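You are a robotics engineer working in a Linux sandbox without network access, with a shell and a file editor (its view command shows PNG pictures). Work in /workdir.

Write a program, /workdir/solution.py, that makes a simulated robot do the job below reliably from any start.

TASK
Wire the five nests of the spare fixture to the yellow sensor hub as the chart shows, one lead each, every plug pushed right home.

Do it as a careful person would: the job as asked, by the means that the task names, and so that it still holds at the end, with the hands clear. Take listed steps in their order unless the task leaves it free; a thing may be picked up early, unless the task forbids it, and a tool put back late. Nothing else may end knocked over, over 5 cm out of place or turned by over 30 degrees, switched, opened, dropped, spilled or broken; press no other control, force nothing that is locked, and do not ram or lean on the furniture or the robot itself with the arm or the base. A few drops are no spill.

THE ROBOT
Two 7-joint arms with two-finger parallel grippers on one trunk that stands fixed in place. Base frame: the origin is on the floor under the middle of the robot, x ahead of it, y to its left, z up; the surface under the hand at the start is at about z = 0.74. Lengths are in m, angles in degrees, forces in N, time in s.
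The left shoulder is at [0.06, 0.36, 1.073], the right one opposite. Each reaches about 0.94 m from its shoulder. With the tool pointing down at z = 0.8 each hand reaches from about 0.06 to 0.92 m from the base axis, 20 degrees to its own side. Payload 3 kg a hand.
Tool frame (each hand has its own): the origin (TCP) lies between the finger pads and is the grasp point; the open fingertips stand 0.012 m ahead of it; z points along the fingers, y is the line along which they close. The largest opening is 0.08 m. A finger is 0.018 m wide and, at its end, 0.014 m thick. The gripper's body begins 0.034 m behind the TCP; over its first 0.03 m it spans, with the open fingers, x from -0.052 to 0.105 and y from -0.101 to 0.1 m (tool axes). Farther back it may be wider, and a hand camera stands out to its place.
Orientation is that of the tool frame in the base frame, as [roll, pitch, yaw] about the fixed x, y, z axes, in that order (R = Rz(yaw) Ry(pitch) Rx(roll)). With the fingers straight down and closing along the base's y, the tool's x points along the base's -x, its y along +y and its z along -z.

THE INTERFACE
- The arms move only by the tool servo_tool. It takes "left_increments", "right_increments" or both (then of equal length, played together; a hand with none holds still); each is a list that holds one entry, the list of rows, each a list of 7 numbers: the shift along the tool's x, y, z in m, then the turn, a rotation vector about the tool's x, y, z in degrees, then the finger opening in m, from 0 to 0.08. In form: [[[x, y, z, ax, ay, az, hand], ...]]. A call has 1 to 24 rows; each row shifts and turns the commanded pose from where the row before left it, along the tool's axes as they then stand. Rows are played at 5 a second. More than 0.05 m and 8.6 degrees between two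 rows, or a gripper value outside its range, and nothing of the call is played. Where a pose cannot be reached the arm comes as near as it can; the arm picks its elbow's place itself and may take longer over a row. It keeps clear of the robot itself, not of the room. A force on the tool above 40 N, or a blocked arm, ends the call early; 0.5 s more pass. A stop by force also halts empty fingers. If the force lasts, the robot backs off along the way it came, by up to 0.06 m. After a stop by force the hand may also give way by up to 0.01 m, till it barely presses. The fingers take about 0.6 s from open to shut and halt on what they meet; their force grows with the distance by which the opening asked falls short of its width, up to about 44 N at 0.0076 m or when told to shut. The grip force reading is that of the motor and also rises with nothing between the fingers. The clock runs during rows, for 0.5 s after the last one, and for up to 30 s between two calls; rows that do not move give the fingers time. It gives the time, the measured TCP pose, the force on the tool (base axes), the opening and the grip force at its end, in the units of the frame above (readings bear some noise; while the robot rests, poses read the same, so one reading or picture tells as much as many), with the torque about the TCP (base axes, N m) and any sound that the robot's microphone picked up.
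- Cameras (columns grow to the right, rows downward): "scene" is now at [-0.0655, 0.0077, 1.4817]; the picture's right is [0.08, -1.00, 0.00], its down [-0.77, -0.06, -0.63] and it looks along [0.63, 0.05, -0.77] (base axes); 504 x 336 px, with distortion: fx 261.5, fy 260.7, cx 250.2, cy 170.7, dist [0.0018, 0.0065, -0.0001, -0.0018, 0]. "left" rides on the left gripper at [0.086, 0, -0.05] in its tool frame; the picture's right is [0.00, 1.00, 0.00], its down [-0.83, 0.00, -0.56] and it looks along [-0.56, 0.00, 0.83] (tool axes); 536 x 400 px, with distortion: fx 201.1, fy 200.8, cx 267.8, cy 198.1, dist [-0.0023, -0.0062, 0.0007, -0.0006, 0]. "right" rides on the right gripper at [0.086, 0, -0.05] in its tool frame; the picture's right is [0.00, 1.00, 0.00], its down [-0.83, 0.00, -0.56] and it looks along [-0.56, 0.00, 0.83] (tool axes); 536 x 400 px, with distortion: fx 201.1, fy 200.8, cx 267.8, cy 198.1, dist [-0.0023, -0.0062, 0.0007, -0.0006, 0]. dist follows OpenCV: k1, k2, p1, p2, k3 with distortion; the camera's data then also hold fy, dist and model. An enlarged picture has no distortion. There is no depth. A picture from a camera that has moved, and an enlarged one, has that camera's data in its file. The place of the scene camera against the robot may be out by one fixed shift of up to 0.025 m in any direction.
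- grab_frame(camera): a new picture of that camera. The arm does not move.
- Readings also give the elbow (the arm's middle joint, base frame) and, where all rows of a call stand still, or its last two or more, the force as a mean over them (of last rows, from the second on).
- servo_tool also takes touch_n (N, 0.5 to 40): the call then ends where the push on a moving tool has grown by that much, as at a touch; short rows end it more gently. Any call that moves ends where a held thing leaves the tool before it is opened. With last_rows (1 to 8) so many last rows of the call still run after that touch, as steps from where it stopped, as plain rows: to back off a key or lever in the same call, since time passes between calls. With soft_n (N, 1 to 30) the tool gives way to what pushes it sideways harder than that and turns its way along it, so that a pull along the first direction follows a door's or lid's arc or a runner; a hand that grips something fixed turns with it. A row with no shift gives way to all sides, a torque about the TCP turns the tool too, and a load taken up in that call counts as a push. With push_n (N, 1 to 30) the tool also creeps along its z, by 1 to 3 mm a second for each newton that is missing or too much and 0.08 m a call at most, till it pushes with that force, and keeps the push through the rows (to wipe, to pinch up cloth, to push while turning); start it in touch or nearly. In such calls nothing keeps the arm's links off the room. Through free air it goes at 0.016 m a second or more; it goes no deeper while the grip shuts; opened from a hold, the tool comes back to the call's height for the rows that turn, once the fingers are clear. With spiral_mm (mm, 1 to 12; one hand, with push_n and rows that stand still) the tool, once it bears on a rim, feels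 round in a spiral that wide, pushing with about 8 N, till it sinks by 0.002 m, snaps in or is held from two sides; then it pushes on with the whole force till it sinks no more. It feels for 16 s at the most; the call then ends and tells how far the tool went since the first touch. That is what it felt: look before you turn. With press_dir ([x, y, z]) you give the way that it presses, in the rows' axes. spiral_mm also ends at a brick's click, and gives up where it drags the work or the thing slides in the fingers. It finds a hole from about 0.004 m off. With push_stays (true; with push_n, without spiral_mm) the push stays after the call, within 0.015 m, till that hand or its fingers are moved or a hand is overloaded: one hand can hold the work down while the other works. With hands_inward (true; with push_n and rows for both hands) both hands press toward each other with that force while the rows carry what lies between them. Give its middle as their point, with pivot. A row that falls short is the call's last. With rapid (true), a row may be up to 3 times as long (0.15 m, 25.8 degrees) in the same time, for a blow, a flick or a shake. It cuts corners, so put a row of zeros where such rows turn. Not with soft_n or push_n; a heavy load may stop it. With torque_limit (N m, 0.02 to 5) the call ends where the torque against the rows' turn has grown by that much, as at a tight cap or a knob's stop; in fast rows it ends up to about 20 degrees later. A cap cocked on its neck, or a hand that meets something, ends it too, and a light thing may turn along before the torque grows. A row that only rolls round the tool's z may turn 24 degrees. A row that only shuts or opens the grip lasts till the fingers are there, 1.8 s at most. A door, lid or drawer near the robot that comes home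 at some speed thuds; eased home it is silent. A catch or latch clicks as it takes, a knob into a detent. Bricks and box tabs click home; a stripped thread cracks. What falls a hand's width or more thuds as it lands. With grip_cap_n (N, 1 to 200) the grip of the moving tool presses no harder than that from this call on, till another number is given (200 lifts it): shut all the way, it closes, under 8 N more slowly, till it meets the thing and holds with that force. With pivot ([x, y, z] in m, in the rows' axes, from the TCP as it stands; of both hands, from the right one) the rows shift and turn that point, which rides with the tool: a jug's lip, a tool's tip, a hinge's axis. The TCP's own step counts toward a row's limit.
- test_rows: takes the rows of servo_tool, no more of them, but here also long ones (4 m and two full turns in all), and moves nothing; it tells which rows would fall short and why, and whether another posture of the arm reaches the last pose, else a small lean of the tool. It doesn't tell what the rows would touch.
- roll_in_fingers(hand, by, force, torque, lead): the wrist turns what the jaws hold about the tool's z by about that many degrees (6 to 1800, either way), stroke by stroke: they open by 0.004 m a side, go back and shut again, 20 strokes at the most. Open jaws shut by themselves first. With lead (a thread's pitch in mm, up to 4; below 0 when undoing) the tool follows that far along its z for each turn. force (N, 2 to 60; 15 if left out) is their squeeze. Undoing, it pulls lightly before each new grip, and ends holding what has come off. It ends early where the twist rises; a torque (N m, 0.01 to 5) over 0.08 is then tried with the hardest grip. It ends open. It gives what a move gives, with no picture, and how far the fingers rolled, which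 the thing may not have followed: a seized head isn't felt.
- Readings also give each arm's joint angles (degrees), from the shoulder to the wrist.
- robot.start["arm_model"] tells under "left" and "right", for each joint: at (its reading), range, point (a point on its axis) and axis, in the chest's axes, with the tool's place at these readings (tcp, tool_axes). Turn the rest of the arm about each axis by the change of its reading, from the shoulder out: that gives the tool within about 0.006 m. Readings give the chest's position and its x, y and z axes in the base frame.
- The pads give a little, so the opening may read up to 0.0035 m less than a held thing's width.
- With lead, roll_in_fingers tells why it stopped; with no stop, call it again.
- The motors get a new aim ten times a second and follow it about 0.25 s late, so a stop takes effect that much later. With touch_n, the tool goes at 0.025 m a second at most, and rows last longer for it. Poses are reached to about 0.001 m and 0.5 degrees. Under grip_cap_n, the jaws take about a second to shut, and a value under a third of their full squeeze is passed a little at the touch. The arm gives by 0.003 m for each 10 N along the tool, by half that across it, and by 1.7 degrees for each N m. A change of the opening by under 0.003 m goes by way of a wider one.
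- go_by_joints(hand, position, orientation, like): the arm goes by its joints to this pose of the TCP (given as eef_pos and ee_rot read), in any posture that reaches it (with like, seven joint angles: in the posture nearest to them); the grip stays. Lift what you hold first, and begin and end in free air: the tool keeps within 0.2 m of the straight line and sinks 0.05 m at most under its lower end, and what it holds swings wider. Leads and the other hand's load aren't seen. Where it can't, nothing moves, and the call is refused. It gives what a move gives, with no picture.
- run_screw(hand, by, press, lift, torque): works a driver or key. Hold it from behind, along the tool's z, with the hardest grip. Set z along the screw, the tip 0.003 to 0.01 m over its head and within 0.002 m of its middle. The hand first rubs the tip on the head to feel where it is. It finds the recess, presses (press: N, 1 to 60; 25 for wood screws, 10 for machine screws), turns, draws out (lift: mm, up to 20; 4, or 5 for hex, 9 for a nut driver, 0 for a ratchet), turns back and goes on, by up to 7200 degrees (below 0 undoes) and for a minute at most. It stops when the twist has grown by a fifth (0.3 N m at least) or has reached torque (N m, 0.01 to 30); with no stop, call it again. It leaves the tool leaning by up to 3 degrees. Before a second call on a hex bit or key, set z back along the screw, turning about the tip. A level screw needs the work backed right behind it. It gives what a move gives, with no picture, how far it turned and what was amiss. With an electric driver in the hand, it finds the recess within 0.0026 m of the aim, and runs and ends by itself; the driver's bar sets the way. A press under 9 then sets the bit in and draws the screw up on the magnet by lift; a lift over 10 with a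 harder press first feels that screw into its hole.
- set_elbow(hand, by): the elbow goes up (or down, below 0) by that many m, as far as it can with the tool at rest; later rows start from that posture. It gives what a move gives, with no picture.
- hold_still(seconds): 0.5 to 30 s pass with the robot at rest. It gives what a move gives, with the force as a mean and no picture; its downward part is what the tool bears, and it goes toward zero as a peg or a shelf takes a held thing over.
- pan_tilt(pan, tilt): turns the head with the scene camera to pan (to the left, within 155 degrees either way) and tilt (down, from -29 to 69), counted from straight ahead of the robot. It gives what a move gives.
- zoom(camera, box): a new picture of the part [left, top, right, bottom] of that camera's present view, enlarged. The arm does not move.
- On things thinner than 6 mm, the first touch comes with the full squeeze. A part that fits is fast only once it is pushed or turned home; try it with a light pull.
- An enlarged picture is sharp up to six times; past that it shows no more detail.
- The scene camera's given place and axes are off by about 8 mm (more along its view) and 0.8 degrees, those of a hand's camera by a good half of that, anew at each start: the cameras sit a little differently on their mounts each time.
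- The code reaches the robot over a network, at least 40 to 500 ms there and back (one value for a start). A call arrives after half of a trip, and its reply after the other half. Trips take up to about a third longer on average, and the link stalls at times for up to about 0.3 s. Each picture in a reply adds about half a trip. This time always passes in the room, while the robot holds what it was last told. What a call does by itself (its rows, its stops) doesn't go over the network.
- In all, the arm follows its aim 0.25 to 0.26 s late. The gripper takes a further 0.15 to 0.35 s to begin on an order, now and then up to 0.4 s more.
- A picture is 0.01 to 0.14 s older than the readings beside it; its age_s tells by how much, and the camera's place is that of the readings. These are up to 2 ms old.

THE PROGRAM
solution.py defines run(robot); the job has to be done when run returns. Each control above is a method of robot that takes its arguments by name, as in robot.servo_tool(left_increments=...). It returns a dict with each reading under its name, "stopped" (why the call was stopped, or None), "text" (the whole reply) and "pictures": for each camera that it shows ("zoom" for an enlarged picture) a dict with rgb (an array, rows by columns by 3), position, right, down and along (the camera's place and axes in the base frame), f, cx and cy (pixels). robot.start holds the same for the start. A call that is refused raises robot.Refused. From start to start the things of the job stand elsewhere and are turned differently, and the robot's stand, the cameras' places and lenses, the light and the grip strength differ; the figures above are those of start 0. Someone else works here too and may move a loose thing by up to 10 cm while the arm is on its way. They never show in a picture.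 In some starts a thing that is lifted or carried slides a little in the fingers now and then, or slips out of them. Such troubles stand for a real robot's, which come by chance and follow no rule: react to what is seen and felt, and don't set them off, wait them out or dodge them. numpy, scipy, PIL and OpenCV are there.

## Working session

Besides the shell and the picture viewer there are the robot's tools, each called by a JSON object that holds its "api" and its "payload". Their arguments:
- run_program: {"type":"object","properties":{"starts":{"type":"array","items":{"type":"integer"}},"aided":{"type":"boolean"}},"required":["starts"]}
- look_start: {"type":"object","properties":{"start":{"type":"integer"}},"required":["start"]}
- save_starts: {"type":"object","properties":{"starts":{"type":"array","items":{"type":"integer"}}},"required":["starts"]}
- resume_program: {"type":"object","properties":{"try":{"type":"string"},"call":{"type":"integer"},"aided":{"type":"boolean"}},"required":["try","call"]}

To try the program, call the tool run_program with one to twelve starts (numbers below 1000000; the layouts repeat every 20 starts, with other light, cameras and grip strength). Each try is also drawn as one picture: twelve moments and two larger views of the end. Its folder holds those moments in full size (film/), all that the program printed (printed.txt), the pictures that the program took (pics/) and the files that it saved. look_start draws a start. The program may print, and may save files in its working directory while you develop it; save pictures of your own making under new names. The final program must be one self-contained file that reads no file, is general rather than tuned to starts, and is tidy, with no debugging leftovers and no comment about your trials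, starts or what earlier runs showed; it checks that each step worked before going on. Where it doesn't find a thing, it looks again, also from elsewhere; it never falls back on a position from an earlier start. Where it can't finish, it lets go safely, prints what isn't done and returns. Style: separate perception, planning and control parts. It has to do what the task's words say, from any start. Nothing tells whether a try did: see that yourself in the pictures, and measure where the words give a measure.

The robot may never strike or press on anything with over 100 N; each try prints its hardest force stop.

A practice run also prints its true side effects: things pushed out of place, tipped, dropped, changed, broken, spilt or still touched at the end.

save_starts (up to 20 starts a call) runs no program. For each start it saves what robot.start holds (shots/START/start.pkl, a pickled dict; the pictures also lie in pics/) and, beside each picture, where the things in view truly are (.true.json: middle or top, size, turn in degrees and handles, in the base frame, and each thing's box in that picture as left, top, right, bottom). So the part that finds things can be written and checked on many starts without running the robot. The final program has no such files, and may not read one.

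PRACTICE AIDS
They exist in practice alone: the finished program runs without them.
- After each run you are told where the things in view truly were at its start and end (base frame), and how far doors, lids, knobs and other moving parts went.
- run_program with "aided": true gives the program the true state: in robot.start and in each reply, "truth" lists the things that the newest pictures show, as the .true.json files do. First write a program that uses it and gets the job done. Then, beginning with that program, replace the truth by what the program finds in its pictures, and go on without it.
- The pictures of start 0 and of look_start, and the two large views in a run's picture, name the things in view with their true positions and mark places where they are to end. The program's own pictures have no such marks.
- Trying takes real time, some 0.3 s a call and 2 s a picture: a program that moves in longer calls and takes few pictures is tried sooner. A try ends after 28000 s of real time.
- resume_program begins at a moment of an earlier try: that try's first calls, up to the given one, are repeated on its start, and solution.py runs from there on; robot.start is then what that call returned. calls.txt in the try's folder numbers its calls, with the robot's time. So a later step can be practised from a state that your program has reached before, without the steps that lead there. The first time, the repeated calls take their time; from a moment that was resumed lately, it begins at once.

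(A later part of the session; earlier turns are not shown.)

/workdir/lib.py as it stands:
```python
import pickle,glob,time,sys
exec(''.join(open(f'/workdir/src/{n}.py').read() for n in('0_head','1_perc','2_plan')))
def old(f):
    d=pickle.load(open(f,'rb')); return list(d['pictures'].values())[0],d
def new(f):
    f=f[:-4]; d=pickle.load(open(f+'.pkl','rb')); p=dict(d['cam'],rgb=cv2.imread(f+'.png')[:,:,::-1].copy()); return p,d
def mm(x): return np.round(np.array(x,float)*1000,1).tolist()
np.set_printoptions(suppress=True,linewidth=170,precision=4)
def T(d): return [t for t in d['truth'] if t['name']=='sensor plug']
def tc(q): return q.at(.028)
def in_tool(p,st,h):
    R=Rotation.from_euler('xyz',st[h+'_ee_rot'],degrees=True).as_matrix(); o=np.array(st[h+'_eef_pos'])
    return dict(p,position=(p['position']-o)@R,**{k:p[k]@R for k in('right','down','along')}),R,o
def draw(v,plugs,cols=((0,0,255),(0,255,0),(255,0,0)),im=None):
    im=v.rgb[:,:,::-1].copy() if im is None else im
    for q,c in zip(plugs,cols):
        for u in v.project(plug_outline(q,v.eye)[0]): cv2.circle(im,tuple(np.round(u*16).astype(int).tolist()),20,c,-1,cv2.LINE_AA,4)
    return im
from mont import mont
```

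```bash
cd /workdir && cat src/1_perc.py
```

```text
# -------------------------------------------------------------------------------- perception

class View:
    """A picture with its camera. `error` shifts and turns the camera along its own axes."""

    def __init__(self, picture, error=np.zeros(6)):
        self.picture = picture
        self.rgb = picture["rgb"]
        given = np.array([picture["right"], picture["down"], picture["along"]], float)
        self.eye = np.array(picture["position"], float) + error[:3] @ given
        self.axes = Rotation.from_rotvec(error[3:]).as_matrix() @ given

    def project(self, points):
        seen = (np.asarray(points, float) - self.eye) @ self.axes.T
        depth = np.maximum(seen[..., 2], 1e-3)
        x, y = np.clip(seen[..., 0] / depth, -2, 2), np.clip(seen[..., 1] / depth, -2, 2)
        k1, k2, p1, p2, k3 = self.picture.get("dist", np.zeros(5))
        r2 = x * x + y * y
        bend = 1 + r2 * (k1 + r2 * (k2 + r2 * k3))
        u = x * bend + 2 * p1 * x * y + p2 * (r2 + 2 * x * x)
        v = y * bend + 2 * p2 * x * y + p1 * (r2 + 2 * y * y)
        f = self.picture["f"]
        return np.stack([u * f + self.picture["cx"], v * self.picture.get("fy", f) + self.picture["cy"]], -1)

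    def shows(self, points):
        pixels = self.project(points)
        return np.all((pixels >= 0) & (pixels <= np.array(self.rgb.shape[1::-1]) - 1), axis=-1)

    def colours(self, points):
        """The colours that the picture shows at these points of the room."""
        pixels = self.project(points).astype(np.float32)
        flat = np.pad(pixels.reshape(-1, 2), ((0, -pixels[..., 0].size % 1000), (0, 0)))
        found = cv2.remap(self.rgb.astype(np.float32), flat.reshape(-1, 1000, 2), None,
                          cv2.INTER_LINEAR, borderMode=cv2.BORDER_REPLICATE)
        return found.reshape(-1, 3)[:pixels[..., 0].size].reshape(*pixels.shape[:-1], 3)

    def on_table(self, pixels):
        """The points of the table that an enlarged picture shows at these pixels."""
        flat = (pixels - [self.picture["cx"], self.picture["cy"]]) / self.picture["f"]
        rays = flat @ self.axes[:2] + self.axes[2]
        return self.eye + rays * (TABLE_Z - self.eye[2]) / rays[:, 2:]

    def cable_at(self, points):
        return yellowness(self.colours(points)) > 0.12

    def upright(self):
        """An enlarged picture, turned round if it stands on its head."""
        if self.axes[1] @ UP < 0:
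            return self
        height, width = self.rgb.shape[:2]
        return View({**self.picture, "rgb": self.rgb[::-1, ::-1].copy(), "position": self.eye,
                     "right": -self.axes[0], "down": -self.axes[1], "along": self.axes[2],
                     "cx": width - 1 - self.picture["cx"], "cy": height - 1 - self.picture["cy"]})


def zoom_box(pixels, shape, margin):
    size = np.array(shape[1::-1], float)
    low, high = pixels.min(0), pixels.max(0)
    half = size / 2 * np.clip(((high - low) / size).max() * margin, 1 / 6, 1)
    middle = np.clip((low + high) / 2, half, size - half)
    return [int(round(edge)) for edge in (*(middle - half), *(middle + half))]


def plane_grid(middle, reach, step):
    """Points of a level plane around `middle`, as an array of x by y by 3."""
    xs, ys = (np.arange(-r, r, step) for r in reach)
    return middle + np.stack(np.meshgrid(xs, ys, [0.0], indexing="ij"), -1)[:, :, 0]


def yellowness(rgb):
    rgb = np.asarray(rgb, np.float32)
    return (np.minimum(rgb[..., 0], rgb[..., 1]) - rgb[..., 2]) / (rgb.sum(-1) + 30)


def brightness(rgb):
    return np.log(rgb.mean(-1) + 10)


def outlines(mask):
    return cv2.findContours(mask.astype(np.uint8), cv2.RETR_EXTERNAL, cv2.CHAIN_APPROX_NONE)[0]


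def find_hub(view):
    """The rough middle of the hub, a yellow bar on the table, or None."""
    step = 0.002
    grid = plane_grid(np.array([0.6, 0, TABLE_Z + 0.025]), (0.35, 0.6), step)
    mask = ((yellowness(view.colours(grid)) > 0.17) & view.shows(grid)).astype(np.uint8)
    mask = cv2.morphologyEx(mask, cv2.MORPH_OPEN, np.ones((5, 5)))
    mask = cv2.morphologyEx(mask, cv2.MORPH_CLOSE, np.ones((19, 19)))
    bars = []
    for outline in outlines(mask):
        (column, row), sides, _ = cv2.minAreaRect(outline)
        misfit = abs(max(sides) * step - 5.4 * HUB_PITCH) + abs(min(sides) * step - 0.075)
        bars.append((misfit, int(row), int(column)))
    return grid[min(bars)[1:]] if bars and min(bars)[0] < 0.1 else None


# The chart seen flat: a yellow label's width, height, pitch and left edge; the sheet's corners.
CHART_LABEL = (150, 54, 70, 420)
CHART_SHEET = ((102, 418), (607, 418), (607, -66), (102, -66))


def find_chart_labels(rgb):
    """The corners of the chart's five yellow labels, from the top down, or None."""
    labels = []
    for outline in outlines(yellowness(rgb) > 0.17):
        points = cv2.convexHull(outline)[:, 0].astype(np.float32)
        sides = cv2.minAreaRect(points)[1]
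        if min(sides) >= 4 and 1.5 < max(sides) / min(sides) < 6 \
                and cv2.contourArea(outline) > 0.45 * sides[0] * sides[1]:
            spread = (points - points.mean(0)) / np.ptp(points, axis=0)
            corners = [points[np.argmax(spread @ way)] for way in ((-1, -1), (1, -1), (1, 1), (-1, 1))]
            labels.append((np.array(corners), max(sides)))
    for top, width in sorted(labels, key=lambda label: label[0][:, 1].mean()):
        stack = [top]
        for corners, size in sorted(labels, key=lambda label: label[0][:, 1].mean()):
            across, down = (corners - stack[-1]).mean(0) / width
            if abs(across) < 0.25 and 0.15 < down < 0.75 and 0.7 < size / width < 1.3:
                stack.append(corners)
        if len(stack) == 5:
            return np.array(stack)
    return None


def glyph_shape(mask):
    """The last character in a mask of writing, at a standard size and with unit norm."""
    boxes = [cv2.boundingRect(outline) for outline in outlines(mask)]
    boxes = [box for box in boxes if 0.35 < box[3] / mask.shape[0] < 0.95]
    if not boxes:
        return np.zeros(20 * 28)
    x, y, width, height = max(boxes)
    glyph = mask[y:y + height, x:x + width].astype(np.float32)
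    glyph = cv2.GaussianBlur(cv2.resize(glyph, (20, 28), interpolation=cv2.INTER_AREA), (0, 0), 1.2)
    return unit(glyph.ravel() - glyph.mean() + 1e-9)


def read_characters(masks, alphabet):
    """For each mask the index of its last character in the alphabet (each once), or None."""
    models = [glyph_shape(cv2.putText(np.zeros((100, 100), np.uint8), character, (15, 80),
                                      cv2.FONT_HERSHEY_SIMPLEX, 2.6, 1, 11)) for character in alphabet]
    likeness = np.array([glyph_shape(mask) for mask in masks]) @ np.array(models).T
    rows, found = linear_sum_assignment(likeness, maximize=True)
    return found if np.sort(likeness[rows, found])[1] > 0.45 else None


def chart_homography(rgb):
    """The map from the picture to the chart's sheet seen flat, or None."""
    labels = find_chart_labels(rgb)
    if labels is None:
        return None
    width, height, pitch, lead_in = CHART_LABEL
    flat = np.array([[(lead_in + x, 20 + pitch * row + y) for x, y in
                      ((0, 0), (width, 0), (width, height), (0, height))] for row in range(5)], np.float32)
    return cv2.findHomography(labels.reshape(-1, 2), flat.reshape(-1, 2))[0]


def chart_corners(homography):
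    """The sheet's corners in the picture: bottom left, bottom right, top right, top left."""
    return cv2.perspectiveTransform(np.float32([CHART_SHEET]), np.linalg.inv(homography))[0]


def read_chart(rgb, homography):
    """The chart's lines as pairs of (nest, hub socket), both counted from 0, or None."""
    width, height, pitch, lead_in = CHART_LABEL
    grey = cv2.warpPerspective(rgb, homography, (lead_in + width, 40 + 5 * pitch))[..., 0]
    paper = np.median(grey[:, lead_in - 40:lead_in - 10])
    letters, digits = [], []
    for row in range(5):
        line = grey[20 + pitch * row:20 + pitch * row + height]
        label = line[2:-2, lead_in + 4:-4]
        letters.append(label < 0.62 * np.percentile(label, 75))
        plates = [cv2.boundingRect(outline) for outline in outlines(cv2.morphologyEx(
            (line[:, :lead_in - 10] < 0.62 * paper).astype(np.uint8), cv2.MORPH_OPEN, np.ones((7, 7))))]
        plates = [plate for plate in plates if plate[3] > 0.6 * height]
        if not plates:
            return None
        x, y, across, tall = max(plates)
        label = line[y + 2:y + tall - 2, max(x + across - width, 0):x + across - 4]
        digits.append(label > 0.62 * paper)
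    nests, sockets = read_characters(digits, "12345"), read_characters(letters, "ABCDE")
    return None if nests is None or sockets is None else sorted(zip(nests.tolist(), sockets.tolist()))


def centre_ring(view, middle):
    """Fit a socket's two circles. Gives their middle, or None where they are not clean."""
    ways, radii = level(np.arange(0, 360, 7.5)), np.arange(0.002, 0.0135, 0.00025)
    design = np.block([[ways[:, :2], np.ones((48, 1)), np.zeros((48, 1))],
                       [ways[:, :2], np.zeros((48, 1)), np.ones((48, 1))]])
    for _ in range(3):
        blue = view.colours(middle + ways[:, None] * radii[:, None])[..., 2]
        slope = np.gradient(cv2.GaussianBlur(blue, (9, 1), 1.5), axis=1)
        weights = [np.maximum(sign * slope, 0) ** 2 * np.exp(-((radii - radius) / 0.002) ** 2) + 1e-9
                   for radius, sign in ((0.005, 1), (0.01, -1))]
        edges = 1000 * np.concatenate([weight @ radii / weight.sum(1) for weight in weights])
        fit = least_squares(lambda q: design @ q - edges, [0, 0, 5, 10], loss="soft_l1", f_scale=0.15)
        middle = middle + np.append(fit.x[:2], 0) / 1000
    return middle if np.median(abs(fit.fun)) < 0.22 else None


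def find_rings(view, around):
    """Middles of the sockets (bright rings round dark holes) that the view shows near a place."""
    grid = plane_grid(np.append(around[:2], TABLE_Z + SOCKET_HEIGHT), (0.15, 0.3), 0.001)
    blue = cv2.GaussianBlur(np.log(view.colours(grid)[..., 2] + 12), (0, 0), 0.8)

    def moved(by):
        return cv2.warpAffine(blue, np.float32([[1, 0, by[0]], [0, 1, by[1]]]), blue.shape[::-1],
                              borderMode=cv2.BORDER_REPLICATE)

    contrasts = [np.minimum(moved(7.5 * way) - moved(2.5 * way), 2 * (moved(7.5 * way) - moved(12 * way)))
                 for way in level(np.arange(0, 360, 22.5))]
    score = np.sort(contrasts, axis=0)[4:9].mean(0)
    peaks = grid[(score == maximum_filter(score, 9)) & (score > 0.18) & view.shows(grid)]
    rings = [centre_ring(view, peak) for peak in peaks]
    return [ring for ring in rings if ring is not None]


def find_row(rings, pitch, middle):
    """The five evenly spaced places, from the left, that most of the rings lie at, or None."""
    rings, best, row = np.array(rings), 0, None
    for a in rings:
        for b in rings:
            steps = np.linalg.norm(b - a) / pitch
            if round(steps) not in (2, 3, 4) or abs(steps - round(steps)) > 0.1 or b[1] > a[1]:
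                continue
            for first in range(round(steps) - 4, 1):
                places = a + np.arange(first, first + 5)[:, None] * unit(b - a) * pitch
                near = np.linalg.norm(rings - places[:, None], axis=2) < 0.012
                seen = near.sum(1)
                merit = np.minimum(seen, 2).sum() + 0.01 * seen.sum() - np.linalg.norm(places[2] - middle) / pitch
                if np.count_nonzero(seen) >= 3 and merit > best:
                    best, row = merit, places
    return row


def locate_sockets(sightings, hub):
    """Fit both rows of sockets, and the errors of the hand cameras, to what these have seen.

    `sightings` lists (hand, view, rings). Gives (the ten sockets, errors by hand), or None.
    """
    rings = [ring for _, _, found in sightings for ring in found]
    hub_row = find_row(rings, HUB_PITCH, hub) if rings else None
    if hub_row is None:
        return None
    others = [ring for ring in rings if np.linalg.norm(hub_row - ring, axis=1).min() > 0.03]
    nest_row = find_row(others, NEST_PITCH, hub_row[2])
    if nest_row is None:
        return None
    guess = np.vstack([nest_row, hub_row])
    matches = []
    for hand, view, found in sightings:
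        found = [ring for ring in found if np.linalg.norm(guess - ring, axis=1).min() < 0.018]
        if len(found) >= 3:
            matches.append((HANDS.index(hand), view.picture, view.project(found),
                            [np.linalg.norm(guess - ring, axis=1).argmin() for ring in found]))
    if any(sum(match[0] == index for match in matches) < 3 for index in (0, 1)):
        return None

    def sockets(q):
        rows = q[12:].reshape(2, 2, 3)
        return guess + np.vstack([shift + np.arange(-2, 3)[:, None] * step for shift, step in rows])

    def misfit(q):
        pixels = [View(picture, q[6 * index:6 * index + 6]).project(sockets(q)[which]) - seen
                  for index, picture, seen, which in matches]
        return np.concatenate([np.vstack(pixels).ravel(), q[:12] * np.tile([20] * 3 + [10] * 3, 2)])

    fit = least_squares(misfit, np.zeros(24), loss="soft_l1", f_scale=0.2, x_scale=0.001)
    if np.median(abs(fit.fun)) > 0.3:
        return None
    return sockets(fit.x), dict(zip(HANDS, fit.x[:12].reshape(2, 6)))


@dataclass
class Plug:
    """A plug's middle, and the unit vector from there to its tip."""
    middle: np.ndarray
    axis: np.ndarray

    def at(self, behind_tip):
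        return self.middle + np.multiply.outer(PLUG_LENGTH / 2 - np.asarray(behind_tip), self.axis)


def plug_likeness(view, middles, axes):
    """How well each guess shows a bright collar, a black body and a yellow cable (good from 1)."""
    across = unit(np.cross(axes, middles - view.eye))

    def colours(places):
        behind, aside = np.array(places).T / 1000
        return view.colours(middles[:, None] + (PLUG_LENGTH / 2 - behind)[:, None] * axes[:, None]
                            + aside[:, None] * across[:, None])

    body = brightness(colours([(29, -3.5), (29, 3.5), (35, 0), (42, -3.5), (42, 3.5), (49, 0), (54.5, 0)]))
    body = (body.mean(1) + np.sort(body)[:, -2]) / 2
    collar = np.sort(brightness(colours([(15, 0), (18, -3), (18, 3), (22, -3), (22, 3)])))[:, 1] - body
    flanks = brightness(colours([(behind, sign * aside) for sign in (-1, 1) for behind, aside in
                                 ((30, 10), (40, 10), (50, 8.5), (56, 7))])) - body[:, None]
    cable = yellowness(colours([(61.5, 0), (65, 0)])).mean(1) - np.maximum(
        yellowness(colours([(54, 0), (18, 0)])).max(1), 0)
    signs = np.stack([collar / 0.5, np.sort(flanks)[:, 3:6].mean(1) / 0.4, cable / 0.08])
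    seen = view.shows(middles + 0.02 * axes) & view.shows(middles - 0.035 * axes)
    return np.where(seen, np.minimum(signs.min(0), 1.5) + 0.05 * (signs.sum(0) + flanks.mean(1)), 0)


PLUG_SIDES = np.array([(3, 4.5), (6, 4.5), (9, 4.5), (14.5, 7.5), (17, 7.5), (20, 7.5), (23, 7.5), (29, 7),
                       (35, 7), (41, 7), (48, 5.6), (51, 4.6), (53.5, 4.05), (56, 3.5)]) / 1000


def plug_outline(plug, eye):
    """Points of a plug's outline as seen from `eye`, the ways across it, and which way it darkens."""
    across = unit(np.cross(plug.axis, plug.middle - eye))
    near = np.cross(plug.axis, across)
    near *= np.sign(near @ (eye - plug.middle))
    behind, radius = PLUG_SIDES.T
    lean = radius[:, None] / ((eye - plug.middle) @ near)
    points = [plug.at(behind) + radius[:, None] * (sign * across * np.sqrt(1 - lean ** 2) + lean * near)
              for sign in (-1, 1)]
    ways = [np.tile(sign * across, (len(behind), 1)) for sign in (-1, 1)]
    black = [behind > 0.0253] * 2
    for behind, radius, outward, silhouette in ((0, 0.0036, 1, True), (0.0253, 0.0069, 1, False),
                                                (PLUG_LENGTH, 0.0031, -1, False)):
        facing = np.sign(outward * plug.axis @ (eye - plug.at(behind))) if silhouette else -1
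        turn = np.radians([-35, -12, 12, 35])[:, None]
        points.append(plug.at(behind) + radius * (np.sin(turn) * across - facing * np.cos(turn) * near))
        ways.append(np.tile(outward * plug.axis, (4, 1)))
        black.append([not silhouette] * 4)
    return np.vstack(points), np.vstack(ways), np.concatenate(black)


def find_edges(view, plug, reach):
    """The edges that the view shows within `reach` of a plug's outline, with a weight for each."""
    points, ways, black = plug_outline(plug, view.eye)
    along = unit(np.cross(ways, points - view.eye))
    offsets = np.linspace(-1.5, 1.5, 41) * reach
    strips = view.colours(points[:, None, None] + offsets[:, None, None] * ways[:, None, None]
                          + np.linspace(-0.0006, 0.0006, 3)[:, None] * along[:, None, None]).mean(2)
    slope = np.gradient(cv2.GaussianBlur(np.sqrt(strips + 5), (7, 1), 1.2), axis=1)
    strength = np.where(black[:, None], np.maximum(slope.mean(2), 0), np.sqrt((slope ** 2).mean(2)))
    peak = np.argmax(strength * np.exp(-(offsets / reach) ** 2), axis=1)
    window = strength ** 2 * (abs(np.arange(41) - peak[:, None]) <= 4) + 1e-12
    found = points + (window @ offsets / window.sum(1))[:, None] * ways
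    normals = unit(np.cross(along, found - view.eye))
    trust = np.where(black | (reach < 0.0018), 1, 0.3)
    return found, normals, np.minimum(np.sqrt(window.sum(1)) / 0.4, 1) * view.shows(found) * trust


def fit_plug(views, guess, shift_slack, turn_slack):
    """Fit the plug's shape to its edges. The slacks tell how far the guess may be off, by axis.

    Gives the plug and the share of its outline that has an edge close by.
    """
    slack = np.concatenate([shift_slack, np.radians(turn_slack)])

    def posed(q):
        return Plug(guess.middle + q[:3] * slack[:3], Rotation.from_rotvec(q[3:] * slack[3:]).apply(guess.axis))

    def misses(q):
        return np.concatenate([((plug_outline(posed(q), view.eye)[0] - found) * normals).sum(1)
                               for view, (found, normals, _) in zip(views, edges)])

    q = np.zeros(6)
    for reach in (0.003, 0.002, 0.0015, 0.001, 0.001):
        edges = [find_edges(view, posed(q), reach) for view in views]
        weights = np.concatenate([weight for _, _, weight in edges])
        for _ in range(3):
            miss = misses(q)
            trust = weights / (reach / 5) / np.sqrt(1 + (miss / (reach / 5)) ** 2)
            slopes = np.stack([(misses(q + step) - miss) / 1e-3 for step in np.eye(6) * 1e-3], 1)
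            q = q - np.linalg.lstsq(np.vstack([slopes * trust[:, None], np.eye(6)]),
                                    np.concatenate([miss * trust, q]), rcond=None)[0]
    return posed(q), np.mean((abs(misses(q)) < 0.0005) * (weights > 0.3))


def best_guesses(view, middles, axes, apart):
    """The likeliest plugs among all pairs of middles and axes, no two of them close together."""
    if not len(middles):
        return []
    likeness = np.array([plug_likeness(view, middles, np.tile(axis, (len(middles), 1))) for axis in axes])
    merit, plugs = likeness.max(0), []
    while merit.max() > 1:
        best = merit.argmax()
        plugs.append(Plug(middles[best], axes[likeness[:, best].argmax()]))
        merit[np.linalg.norm(middles - middles[best], axis=1) < apart] = 0
    return plugs


def find_lying_plugs(view, around, reach):
    """The plugs that lie on the table near a place."""
    grid = plane_grid(np.append(around[:2], TABLE_Z + PLUG_RADIUS), reach, 0.002)
    colours = view.colours(grid)
    light = brightness(colours)
    likely = (maximum_filter(yellowness(colours), 41) > 0.1) & (maximum_filter(light, 15) - light > 0.4)
    guesses = best_guesses(view, grid[likely & view.shows(grid)], level(np.arange(0, 360, 7.5)), 0.012)
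    fits = [fit_plug([view], guess, (0.004, 0.004, 0.0005), (2, 2, 8)) for guess in guesses]
    return [plug for plug, share in fits if share > 0.45]


def tilted(plug, eye, angle):
    """The plug that looks as long from `eye`, but is tilted toward it by this angle."""
    sight = plug.middle - eye
    axis = Rotation.from_rotvec(angle * unit(np.cross(sight, plug.axis)), degrees=True).apply(plug.axis)
    scale = np.linalg.norm(np.cross(axis, sight)) / np.linalg.norm(np.cross(plug.axis, sight))
    return Plug(eye + scale * sight, axis)


def best_fit(views, guesses, shift_slack, turn_slack):
    return max((fit_plug(views, guess, shift_slack, turn_slack) for guess in guesses), key=lambda fit: fit[1])


def find_hanging_plug(view, around, reach, tilt_slack):
    """The plug that hangs, tip down, near a place, or None. A bent cable makes it hang crooked."""
    distance = np.linalg.norm(around - view.eye)
    ahead = unit(around - view.eye)
    across = unit(np.cross(ahead, UP))
    spread = np.arange(-reach, reach, 0.002)
    rays = unit(ahead * distance + spread[:, None, None] * across + spread[:, None] * np.cross(across, ahead))
    rays = rays.reshape(-1, 3)
    rays = rays[brightness(view.colours(view.eye + rays)) < np.log(70)]
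    depths = np.geomspace(max(distance - reach, 0.06), distance + reach + 0.04, 11)
    middles = view.eye + (depths[:, None, None] * rays).reshape(-1, 3)
    axes = unit([tilt * across - UP for tilt in np.linspace(-0.6, 0.6, 9)])
    slacks = [0.02] * 3, [tilt_slack] * 3
    for guess in best_guesses(view, middles, axes, 0.03)[:4]:
        plug, _ = best_fit([view], [tilted(guess, view.eye, n * tilt_slack) for n in (0, -1.3, -2.6, 1.5)], *slacks)
        plug, share = fit_plug([view], plug, *slacks)
        if share > 0.5 and np.linalg.norm(plug.middle - around) < 1.4 * reach:
            return plug
    return None


def find_cable(views, around, reach):
    """Points near a place that all the views show as cable, and the cable's direction at each."""
    grid = plane_grid(np.append(around[:2], TABLE_Z + 0.0025), (reach, reach), 0.002).reshape(-1, 3)
    points = (grid + np.arange(0, 0.12, 0.002)[:, None, None] * UP).reshape(-1, 3)
    for view in views:
        points = points[view.cable_at(points) & view.shows(points)] if len(points) else points
    found = []
    for point in points[::max(len(points) // 80, 1)]:
        near = points[np.linalg.norm(points - point, axis=1) < 0.012]
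        if len(near) > 8:
            spread, ways = np.linalg.eigh(np.cov(near.T))
            if spread[2] > 4 * spread[1]:
                found.append((near.mean(0), ways[:, 2]))
    return found


def find_held_plug(views, known=None):
    """The plug between the fingers, from views in the tool's frame, or None.

    `known` is how it lay before; that is preferred unless the views speak clearly against it.
    """
    middles = np.stack(np.meshgrid(np.arange(-0.014, 0.021, 0.002), np.arange(-0.001, 0.0011, 0.001),
                                   np.arange(-0.004, 0.027, 0.0015)), -1).reshape(-1, 3)
    axes = [np.array([np.sin(slant), 0, np.cos(slant)]) for slant in np.radians((8, 16, 24, 32, 40))]
    guesses = [guess for axis in axes for guess in best_guesses(views[-1], middles, [axis], 1)]
    guesses += [Plug(np.array([x, 0, depth]), axes[2]) for x in (-0.005, 0.002) for depth in (0.008, 0.012, 0.016)]
    plug, share = best_fit(views, guesses, (0.01, 0.002, 0.01), (3, 12, 3))
    if known:
        same, same_share = fit_plug(views, known, (0.0004, 0.001, 0.0004), (2, 1, 2))
        if same_share > share - 0.1:
            plug, share = same, same_share
    return plug if share > 0.45 else None


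def socket_state(view, mouth):
    """Whether a plug is "home" or "raised" in this socket or it is "empty"; None if it is hidden."""
    guesses = [Plug(mouth + (PLUG_LENGTH / 2 - depth) * UP, -UP) for depth in (PIN_LENGTH, 0.007, 0.002)]
    plug, share = best_fit([view], guesses, (0.001, 0.001, 0.004), (2, 2, 2))
    if share > 0.4:
        return "home" if mouth[2] - plug.at(0)[2] > PIN_LENGTH - 0.0025 else "raised"
    return None if centre_ring(view, mouth) is None else "empty"


class Cameras:
    """Takes pictures, aimed at places of the room, and keeps the cameras' fitted errors."""

    def __init__(self, robot, arms):
        self.robot, self.arms = robot, arms
        self.errors = {camera: np.zeros(6) for camera in (*HANDS, "scene")}
        self.scene = robot.start["pictures"]["scene"]
        self.mounts = {}
        for hand in HANDS:
            picture, pose = robot.start["pictures"][hand], arms.pose[hand]
            self.mounts[hand] = {way: np.array(picture[way]) @ pose.axes for way in ("right", "down", "along")}
            self.mounts[hand]["position"] = pose.to_tool(picture["position"])

    def frame(self, camera):
        return View(self.robot.grab_frame(camera=camera)["pictures"][camera], self.errors[camera])

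    def turn_head(self, pan, tilt):
        self.robot.pan_tilt(pan=pan, tilt=tilt)
        self.scene = self.frame("scene").picture

    def whole(self, camera):
        """The camera's last known whole view: that of a hand in the tool's frame."""
        picture = self.scene if camera == "scene" else {**self.robot.start["pictures"][camera], **self.mounts[camera]}
        return View(picture, self.errors[camera])

    def zoom(self, camera, points, margin=1.1):
        """An enlarged picture that holds these points of the room."""
        whole = self.whole(camera)
        pixels = whole.project(points if camera == "scene" else self.arms.pose[camera].to_tool(points))
        picture = self.robot.zoom(camera=camera, box=zoom_box(pixels, whole.rgb.shape, margin))["pictures"]["zoom"]
        return View(picture, self.errors[camera])

    def around(self, camera, middle, reach):
        """An enlarged picture of a box in the room, given by its middle and half its sides."""
        return self.zoom(camera, middle + np.array(list(product((-1, 1), repeat=3))) * reach, 1)

    def in_fingers(self, hand):
        """An enlarged picture of what the fingers hold, with its camera in the tool's frame."""
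        span = self.arms.pose[hand].to_base([[-0.02, 0, -0.026], [0.022, 0, 0.046]])
        return View({**self.zoom(hand, span).picture, **self.mounts[hand]}, self.errors[hand])
```

```bash
cd /workdir && cat src/dev.py show.sh; cat t15.py; ls runs | tail -15
```

```text
# ---- development wrapper (not part of the solution)
import sys as _sys, pickle as _pickle, traceback as _tb, os as _os, builtins as _bi
def log(*a):
    with open('log.txt','a') as f: _bi.print(*a,file=f)
def print(*a): log('PRINT',*a); _bi.print(*a)
def mm(x): return np.round(np.array(x,float)*1000,1).tolist()
_SPY=None
class Spy:
    def __init__(s,r): s._r=r; s.start=r.start; s.Refused=r.Refused; s.n=0; s.truth=None; s.state=None; s.last=''; _os.makedirs('p',exist_ok=True)
    def __getattr__(s,name):
        def call(**kw):
            f=_sys._getframe(1); tags=[]
            while f and f.f_code.co_name not in('run',): 
                if f.f_code.co_name[0]!='<': tags.append(f.f_code.co_name)
                f=f.f_back
            tag='/'.join(t for t in tags[::-1] if t not in('play','move','attempt','join','next_step','frame','zoom','around','wire_all','main'))
            try: r=getattr(s._r,name)(**kw)
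            except Exception as e: log('REFUSED',name,tag,e); raise
            s.n+=1
            if name in('zoom','grab_frame'):
                p=list(r['pictures'].values())[0]; s.truth=r.get('truth')
                fn=f"p/{s.n:04d}_{tag.replace('/','-')[-40:]}_{kw.get('camera')}"; s.last=fn[2:6]
                cv2.imwrite(fn+'.png',p['rgb'][:,:,::-1])
                _pickle.dump(dict(cam={k:v for k,v in p.items() if k!='rgb'},truth=s.truth,state=s.state),open(fn+'.pkl','wb'))
                return r
            s.state={k:v for k,v in r.items() if k not in('pictures','text','truth')}
            hs=[h for h in HANDS if h+'_increments' in kw or kw.get('hand')==h]
            opt={k:v for k,v in kw.items() if 'increments' not in k and k not in('press_dir','position','orientation','like')}
            if 'time_s' in r and name!='hold_still':
                log(f"#{s.n} t{r['time_s']} {tag} {name if name!='servo_tool' else ''}{opt or ''}",*[f"{h[0].upper()}{len(kw.get(h+'_increments',[[]])[0])} {[int(round(v*1000)) for v in r[h+'_eef_pos']]} F{[round(v) for v in r[h+'_wrist_force']]} g{r[h+'_finger_gap']*1000:.1f} J{[int(v) for v in r[h+'_joint angles']]}".replace(', ',',') for h in hs])
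            for l in r['text'].split('\n'):
                if not l.startswith(('stops so far','time_s','left_','right_','chest','head pan','left joints','right joints')): log('   TEXT',l.replace('the force on the tool changed by as much as was asked; the commanded pose now lies on the row\'s line, as far along as the tool got','touch'))
            return r
        return call
def true_plugs(): return [t for t in _SPY.truth or [] if t['name']=='sensor plug']
def _err(q):
    T=true_plugs()
    if not T: return ''
    t=min(T,key=lambda t:np.linalg.norm(t['centre']-q.at(.028))); return f"err{mm(q.at(.028)-t['centre'])}"
def _hook(name,after):
    f=globals()[name]
    def g(*a,**k):
        r=f(*a,**k); after(r,*a); return r
    globals()[name]=g
_hook('find_lying_plugs',lambda r,v,around,reach:log(' LYING',_SPY.last,len(r),'of',len([t for t in true_plugs() if (abs(np.array(t['centre'])-around)[:2]<reach).all() and t['centre'][2]<.76]),[f"{[int(x) for x in mm(q.middle[:2])]} h{heading_of(q.axis):.0f} {_err(q)}" for q in r]))
_hook('find_hanging_plug',lambda r,v,around,reach,slack:log(' HANG',_SPY.last,r and f"{mm(r.middle)} {_err(r)} ax{np.round(r.axis[:2],2).tolist()}"+(f" exp{mm(around)}" if slack<5 else ''),'' if r else [(t['centre'],t['tilt']) for t in true_plugs() if np.linalg.norm(t['centre']-around)<.15]))
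def _held(r,views,*a):
    st=_SPY.state; out=''
    h=min(HANDS,key=lambda h:np.linalg.norm(np.array(st[h+'_eef_pos'])-_SPY.eye))
    R=Rotation.from_euler('xyz',st[h+'_ee_rot'],degrees=True).as_matrix(); o=np.array(st[h+'_eef_pos'])
    if true_plugs():
        t=min(true_plugs(),key=lambda t:np.linalg.norm(t['centre']-o)); out=f"true {mm((t['centre']-o)@R)} tilt {t['tilt']}"
    log(' HELD',_SPY.last,h,r and f"{mm(r.at(.028))} slant {slant_of(r):.1f} tilt {np.degrees(np.arccos(-(R@r.axis)[2])):.0f}",out)
_hook('find_held_plug',_held)
def _cal(r,*a):
    log(' CAL',r and (mm(r[0][[2,7]]),{h:(mm(e[:3]),np.degrees(e[3:]).round(2).tolist()) for h,e in r[1].items()}),[len(s[2]) for s in a[0]])
    if r: _pickle.dump(r,open('cal.pkl','wb'))
_hook('locate_sockets',_cal)
_hook('read_chart',lambda r,*a:log(' CHART',_SPY.last,r))
_hook('survey',lambda r,*a:(log(' BENCH',mm(r[0].chart_foot),mm(a[1].errors['scene'][:3])),_pickle.dump((r[0].sockets,r[0].chart_foot,a[1].errors),open('bench.pkl','wb'))))
_zoom=Cameras.zoom
def zoom(self,*a):
    v=_zoom(self,*a); _SPY.eye=v.eye; return v
Cameras.zoom=zoom
main=run
def run(robot):
    global _SPY
    _SPY=Spy(robot)
    try: main(_SPY)
    except Exception: log(_tb.format_exc()); _bi.print(_tb.format_exc()[-300:])
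    log('END',_SPY.state and _SPY.state['time_s'])
_hook('find_cable',lambda r,*a:log(' CABLE',_SPY.last,len(r),mm(a[1]),r and (mm(np.min([x[0] for x in r],0)),mm(np.max([x[0] for x in r],0)))))
_hook('socket_state',lambda r,v,m:log(' HOME',_SPY.last,r,[int(x) for x in mm(m[:2])],[t['centre'][2] for t in true_plugs() if np.linalg.norm((t['centre']-m)[:2])<.01]))
#!/bin/bash
# show.sh RUN FROM TO : compact log between two call numbers
awk -v a=$2 -v b=$3 '/^#/{n=substr($1,2)+0} n>=a&&n<=b' runs/$1/log.txt | grep -v "stops so far" | sed -e 's/; the commanded pose is now the measured one//' -e "s/'//g" | cut -c1-${4:-190}
from lib import *
rows=[]
for f in sorted(glob.glob('runs/02[01234]_*/p/*catch-in_fingers*pkl')):
    run=f.split('/p/')[0]; n=int(f.split('/p/')[1][:4]); h=f[:-4].split('_')[-1]
    L=open(run+'/log.txt').read().split('\n')
    i=[k for k,l in enumerate(L) if l.startswith(f' HELD {n:04d}')][0]
    hang=[l for l in L[max(i-22,0):i] if l.startswith(' HANG') and 'ax[' in l and 'exp' not in l][-3:]
    if not hang: continue
    ax=np.median([eval(l.split('ax')[1]) for l in hang],0)
    d=pickle.load(open(f,'rb')); st=d['state']; R=Rotation.from_euler('xyz',st[h+'_ee_rot'],degrees=True).as_matrix()
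    P=Pose.from_axes(st[h+'_eef_pos'],R,-80*SIDE[h]); yaw=-80*SIDE[h]
    ahead=level(yaw); side=np.sign(P.lean@level(yaw+90)); across=side*level(yaw+90)
    tilt=np.degrees(np.arcsin(ax@ahead[:2])); lat=np.degrees(np.arcsin(ax@across[:2]))
    t=min(T(d),key=lambda t:np.linalg.norm(t['centre']-P.at)); q=P.to_tool(t['centre'])*1000
    sl=L[i].split('slant ')[1].split()[0] if 'slant' in L[i] else 'nan'
    bad=any('does not lie well' in l for l in L[i+1:i+3])
    rows.append((tilt,lat,P.lean@ahead,*q,float(sl),st[h+'_finger_gap']*1000,bad,run[5:]+f'/{n}',side*SIDE[h],t['tilt']))
rows.sort()
A=np.array([r[:9] for r in rows],float); print(len(A),A[:,8].sum())
for lo,hi in((-40,-10),(-10,-6),(-6,-3),(-3,0),(0,3),(3,6),(6,10),(10,40)):
    m=(A[:,0]>=lo)&(A[:,0]<hi); g=m&(A[:,8]==0)
    print(lo,hi,m.sum(),int(A[m,8].sum()),'x',A[g,3].mean().round(1),A[g,3].std().round(1),'z',A[g,5].mean().round(1),A[g,5].std().round(1),'slant',A[g,6].mean().round(1),A[g,6].std().round(1))
for r in rows:
    if r[8] or abs(r[0])>9 or abs(r[1])>9: print(np.round(r[:8]).tolist(),*r[8:])
022_start34
022_start36
022_start37
023_start60
023_start62
023_start65
023_start66
023_start67
023_start69
023_start70
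023_start71
023_start72
023_start74
023_start76
023_start77
```

```bash
cd /workdir && grep -n "PRINT" runs/023_start{60,65,66,67,69,72,74,76}/log.txt | cut -c1-170; grep END runs/023_*/log.txt
```

```text
runs/023_start60/log.txt:115:PRINT nest 2 to hub A: from close by, the plug is gone or has no room round it
runs/023_start60/log.txt:383:PRINT nest 5 to hub C: from close by, the plug is gone or has no room round it
runs/023_start60/log.txt:493:PRINT All five leads are wired.
runs/023_start65/log.txt:424:PRINT nest 5 to hub C: a move ended early: stopped in row 11 (left hand): the held thing left the tool; the commanded pose is now the measure
runs/023_start65/log.txt:501:PRINT All five leads are wired.
runs/023_start66/log.txt:474:PRINT All five leads are wired.
runs/023_start67/log.txt:466:PRINT All five leads are wired.
runs/023_start69/log.txt:67:PRINT nest 3 to hub E: a move ended early: stopped in row 9 (right hand): the held thing left the tool; the commanded pose is now the measured
runs/023_start69/log.txt:84:PRINT nest 3 to hub E: the caught plug does not lie well in the fingers
runs/023_start69/log.txt:515:PRINT nest 5 to hub C: the plug does not go home
runs/023_start69/log.txt:533:PRINT nest 5 to hub C: a move ended early: stopped in row 13 (left hand): the held thing left the tool; the commanded pose is now the measure
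runs/023_start69/log.txt:649:PRINT nest 3 to hub E: the hand touched something above the table
runs/023_start69/log.txt:663:PRINT nest 3 to hub E: the hand touched something above the table
runs/023_start69/log.txt:683:PRINT nest 3 to hub E: the hand touched something above the table
runs/023_start69/log.txt:697:PRINT nest 3 to hub E: the hand touched something above the table
runs/023_start69/log.txt:855:PRINT All five leads are wired.
runs/023_start72/log.txt:482:PRINT All five leads are wired.
runs/023_start74/log.txt:481:PRINT All five leads are wired.
runs/023_start76/log.txt:390:PRINT nest 5 to hub C: from close by, the plug is gone or has no room round it
runs/023_start76/log.txt:404:PRINT nest 5 to hub C: from close by, the plug is gone or has no room round it
runs/023_start76/log.txt:473:PRINT nest 5 to hub C: the caught plug does not lie well in the fingers
runs/023_start76/log.txt:491:PRINT nest 5 to hub C: the caught plug does not lie well in the fingers
runs/023_start76/log.txt:545:PRINT nest 5 to hub C: the plug has shifted in the fingers
runs/023_start76/log.txt:573:PRINT nest 5 to hub C: the caught plug does not lie well in the fingers
runs/023_start76/log.txt:639:PRINT All five leads are wired.
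runs/023_start60/log.txt:END 1363.5
runs/023_start62/log.txt:END 2460.4
runs/023_start65/log.txt:END 1382.5
runs/023_start66/log.txt:END 1432.7
runs/023_start67/log.txt:END 1243.2
runs/023_start69/log.txt:END 2291.4
runs/023_start70/log.txt:END 1908.8
runs/023_start71/log.txt:END 2238.4
runs/023_start72/log.txt:END 1398.0
runs/023_start74/log.txt:END 1370.2
runs/023_start76/log.txt:END 1814.1
runs/023_start77/log.txt:END 2132.7
```

```bash
cd /workdir && python3 t15.py 2>&1 | cut -c1-150 | head -90
```

```text
305 22.0
-40 -10 7 3 x 3.0 2.4 z 12.0 1.3 slant 27.4 1.8
-10 -6 20 3 x 4.5 3.1 z 12.6 1.4 slant 26.3 2.3
-6 -3 38 1 x 4.9 2.1 z 12.9 1.5 slant 26.0 2.5
-3 0 157 9 x 5.8 1.4 z 12.9 1.5 slant 27.2 2.0
0 3 47 1 x 5.5 2.0 z 13.6 1.7 slant 27.0 1.9
3 6 9 1 x 4.5 2.5 z 15.1 1.8 slant 27.1 1.4
6 10 6 1 x 4.9 2.6 z 14.2 1.8 slant 26.6 3.1
10 40 21 3 x 4.6 2.0 z 14.0 2.0 slant 26.0 1.6
[-26.0, -7.0, 18.0, 22.0, 54.0, 140.0, 16.0, 0.0] True 023_start70/229 -1.0 90
[-21.0, 7.0, 18.0, -21.0, -17.0, 18.0, nan, 0.0] True 023_start62/964 1.0 23
[-21.0, -9.0, 18.0, -20.0, -2.0, 19.0, 5.0, 0.0] True 020_start38/100 1.0 14
[-13.0, 9.0, 18.0, -0.0, -0.0, 12.0, 30.0, 14.0] False 023_start66/76 -1.0 18
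[-11.0, -7.0, 18.0, 4.0, 0.0, 13.0, 28.0, 14.0] False 020_start38/117 1.0 16
[-11.0, 17.0, 18.0, 2.0, -1.0, 13.0, 25.0, 14.0] False 020_start38/233 -1.0 15
[-11.0, 13.0, 18.0, 6.0, -1.0, 10.0, 27.0, 14.0] False 020_start21/185 -1.0 18
[-9.0, 17.0, 19.0, 10.0, 0.0, 12.0, 30.0, 14.0] False 020_start31/361 -1.0 18
[-8.0, -11.0, 21.0, -1.0, 19.0, 16.0, nan, 0.0] True 023_start62/503 -1.0 10
[-7.0, -11.0, 21.0, -1.0, 19.0, 17.0, nan, 0.0] True 023_start62/458 -1.0 10
[-7.0, -11.0, 41.0, 10.0, -1.0, 11.0, 55.0, 14.0] True 023_start62/543 -1.0 18
[-4.0, -12.0, 25.0, 10.0, 1.0, 13.0, 32.0, 14.0] False 020_start21/224 1.0 14
[-4.0, -22.0, 24.0, 5.0, 0.0, 15.0, 25.0, 14.0] False 023_start69/768 1.0 10
[-3.0, -10.0, 26.0, 5.0, -1.0, 14.0, 28.0, 14.0] False 020_start22/786 1.0 13
[-3.0, 4.0, 26.0, -9.0, -0.0, 15.0, 27.0, 14.0] True 020_start22/104 -1.0 3
[-2.0, -16.0, 27.0, 13.0, 1.0, 9.0, 40.0, 14.0] True 020_start21/207 1.0 16
[-2.0, 2.0, 27.0, -22.0, 3.0, 23.0, 51.0, 0.0] True 020_start39/334 -1.0 2
[-2.0, 1.0, 29.0, -42.0, -8.0, 51.0, -17.0, 0.0] True 020_start31/720 -1.0 3
[-2.0, 1.0, 29.0, -42.0, -6.0, 51.0, 2.0, 0.0] True 020_start31/737 -1.0 3
[-2.0, 1.0, 29.0, -42.0, -8.0, 52.0, -14.0, 0.0] True 020_start31/703 -1.0 3
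[-1.0, -11.0, 29.0, 8.0, -0.0, 12.0, 28.0, 14.0] False 020_start31/185 1.0 10
[-0.0, -1.0, 29.0, -48.0, -7.0, 56.0, 17.0, 0.0] True 020_start31/564 -1.0 2
[-0.0, -1.0, 29.0, -47.0, -8.0, 57.0, nan, 0.0] True 020_start31/581 -1.0 2
[-0.0, -1.0, 29.0, -47.0, -7.0, 56.0, nan, 0.0] True 020_start31/598 -1.0 2
[-0.0, 24.0, 29.0, 5.0, -0.0, 22.0, 29.0, 14.0] True 023_start76/786 -1.0 13
[0.0, 23.0, 29.0, 4.0, 0.0, 19.0, 30.0, 14.0] False 023_start76/803 -1.0 11
[0.0, 18.0, 29.0, 4.0, 0.0, 14.0, 31.0, 14.0] False 023_start69/1048 -1.0 13
[1.0, 4.0, 30.0, -4.0, -1.0, 17.0, 25.0, 14.0] True 023_start69/125 -1.0 9
[3.0, 1.0, 32.0, 86.0, 55.0, 105.0, 7.0, 0.0] True 023_start70/246 -1.0 90
[6.0, -12.0, 35.0, 5.0, 1.0, 18.0, 27.0, 13.0] False 020_start28/823 -1.0 13
[7.0, 2.0, 36.0, 54.0, 52.0, 146.0, 9.0, 0.0] True 023_start70/285 -1.0 90
[9.0, -15.0, 38.0, 1.0, 0.0, 15.0, 22.0, 14.0] False 023_start62/625 1.0 17
[9.0, -7.0, 38.0, 3.0, -0.0, 16.0, 26.0, 14.0] False 020_start22/764 -1.0 15
[12.0, 15.0, 41.0, 1.0, -1.0, 17.0, 24.0, 14.0] False 023_start69/1026 -1.0 19
[17.0, 1.0, 46.0, 2.0, 0.0, 15.0, 26.0, 14.0] False 023_start76/712 1.0 22
[18.0, -19.0, 48.0, 9.0, -1.0, 14.0, 30.0, 14.0] False 020_start31/426 1.0 20
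[20.0, 20.0, 50.0, 3.0, -0.0, 16.0, 27.0, 14.0] False 020_start37/229 1.0 25
[20.0, 23.0, 51.0, 5.0, -0.0, 12.0, 24.0, 14.0] False 020_start37/296 1.0 27
[20.0, 24.0, 52.0, 3.0, -0.0, 15.0, 26.0, 14.0] False 020_start37/361 1.0 26
[20.0, 25.0, 52.0, 6.0, -0.0, 14.0, 27.0, 14.0] False 020_start37/428 1.0 27
[20.0, 25.0, 52.0, 5.0, -0.0, 14.0, 26.0, 14.0] False 020_start37/590 1.0 28
[21.0, 26.0, 52.0, 5.0, -1.0, 14.0, 26.0, 14.0] False 020_start37/495 1.0 27
[21.0, 26.0, 53.0, 5.0, -0.0, 14.0, 25.0, 14.0] False 020_start37/807 1.0 29
[22.0, 25.0, 53.0, 2.0, -0.0, 16.0, 26.0, 14.0] False 020_start37/668 1.0 29
[22.0, 26.0, 53.0, 6.0, 0.0, 13.0, 25.0, 14.0] False 020_start37/972 1.0 29
[22.0, 26.0, 53.0, 4.0, -0.0, 17.0, 27.0, 14.0] False 020_start37/735 1.0 29
[22.0, -2.0, 52.0, 2.0, 1.0, 22.0, 26.0, 13.0] True 023_start76/644 -1.0 26
[23.0, 27.0, 56.0, 7.0, -0.0, 11.0, 26.0, 14.0] False 020_start37/882 1.0 31
[24.0, -2.0, 53.0, 1.0, 0.0, 17.0, 28.0, 14.0] False 023_start76/690 -1.0 27
[25.0, -2.0, 53.0, 2.0, 0.0, 21.0, 27.0, 14.0] True 023_start76/673 -1.0 27
[25.0, -3.0, 54.0, 6.0, -0.0, 11.0, 24.0, 14.0] False 023_start69/742 -1.0 29
[26.0, -19.0, 56.0, 18.0, -1.0, 9.0, 36.0, 13.0] True 020_start28/862 1.0 23
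[26.0, -18.0, 56.0, 6.0, -0.0, 12.0, 28.0, 14.0] False 020_start28/879 1.0 30
[32.0, -5.0, 58.0, 6.0, 0.0, 12.0, 24.0, 14.0] False 020_start24/578 1.0 36
```

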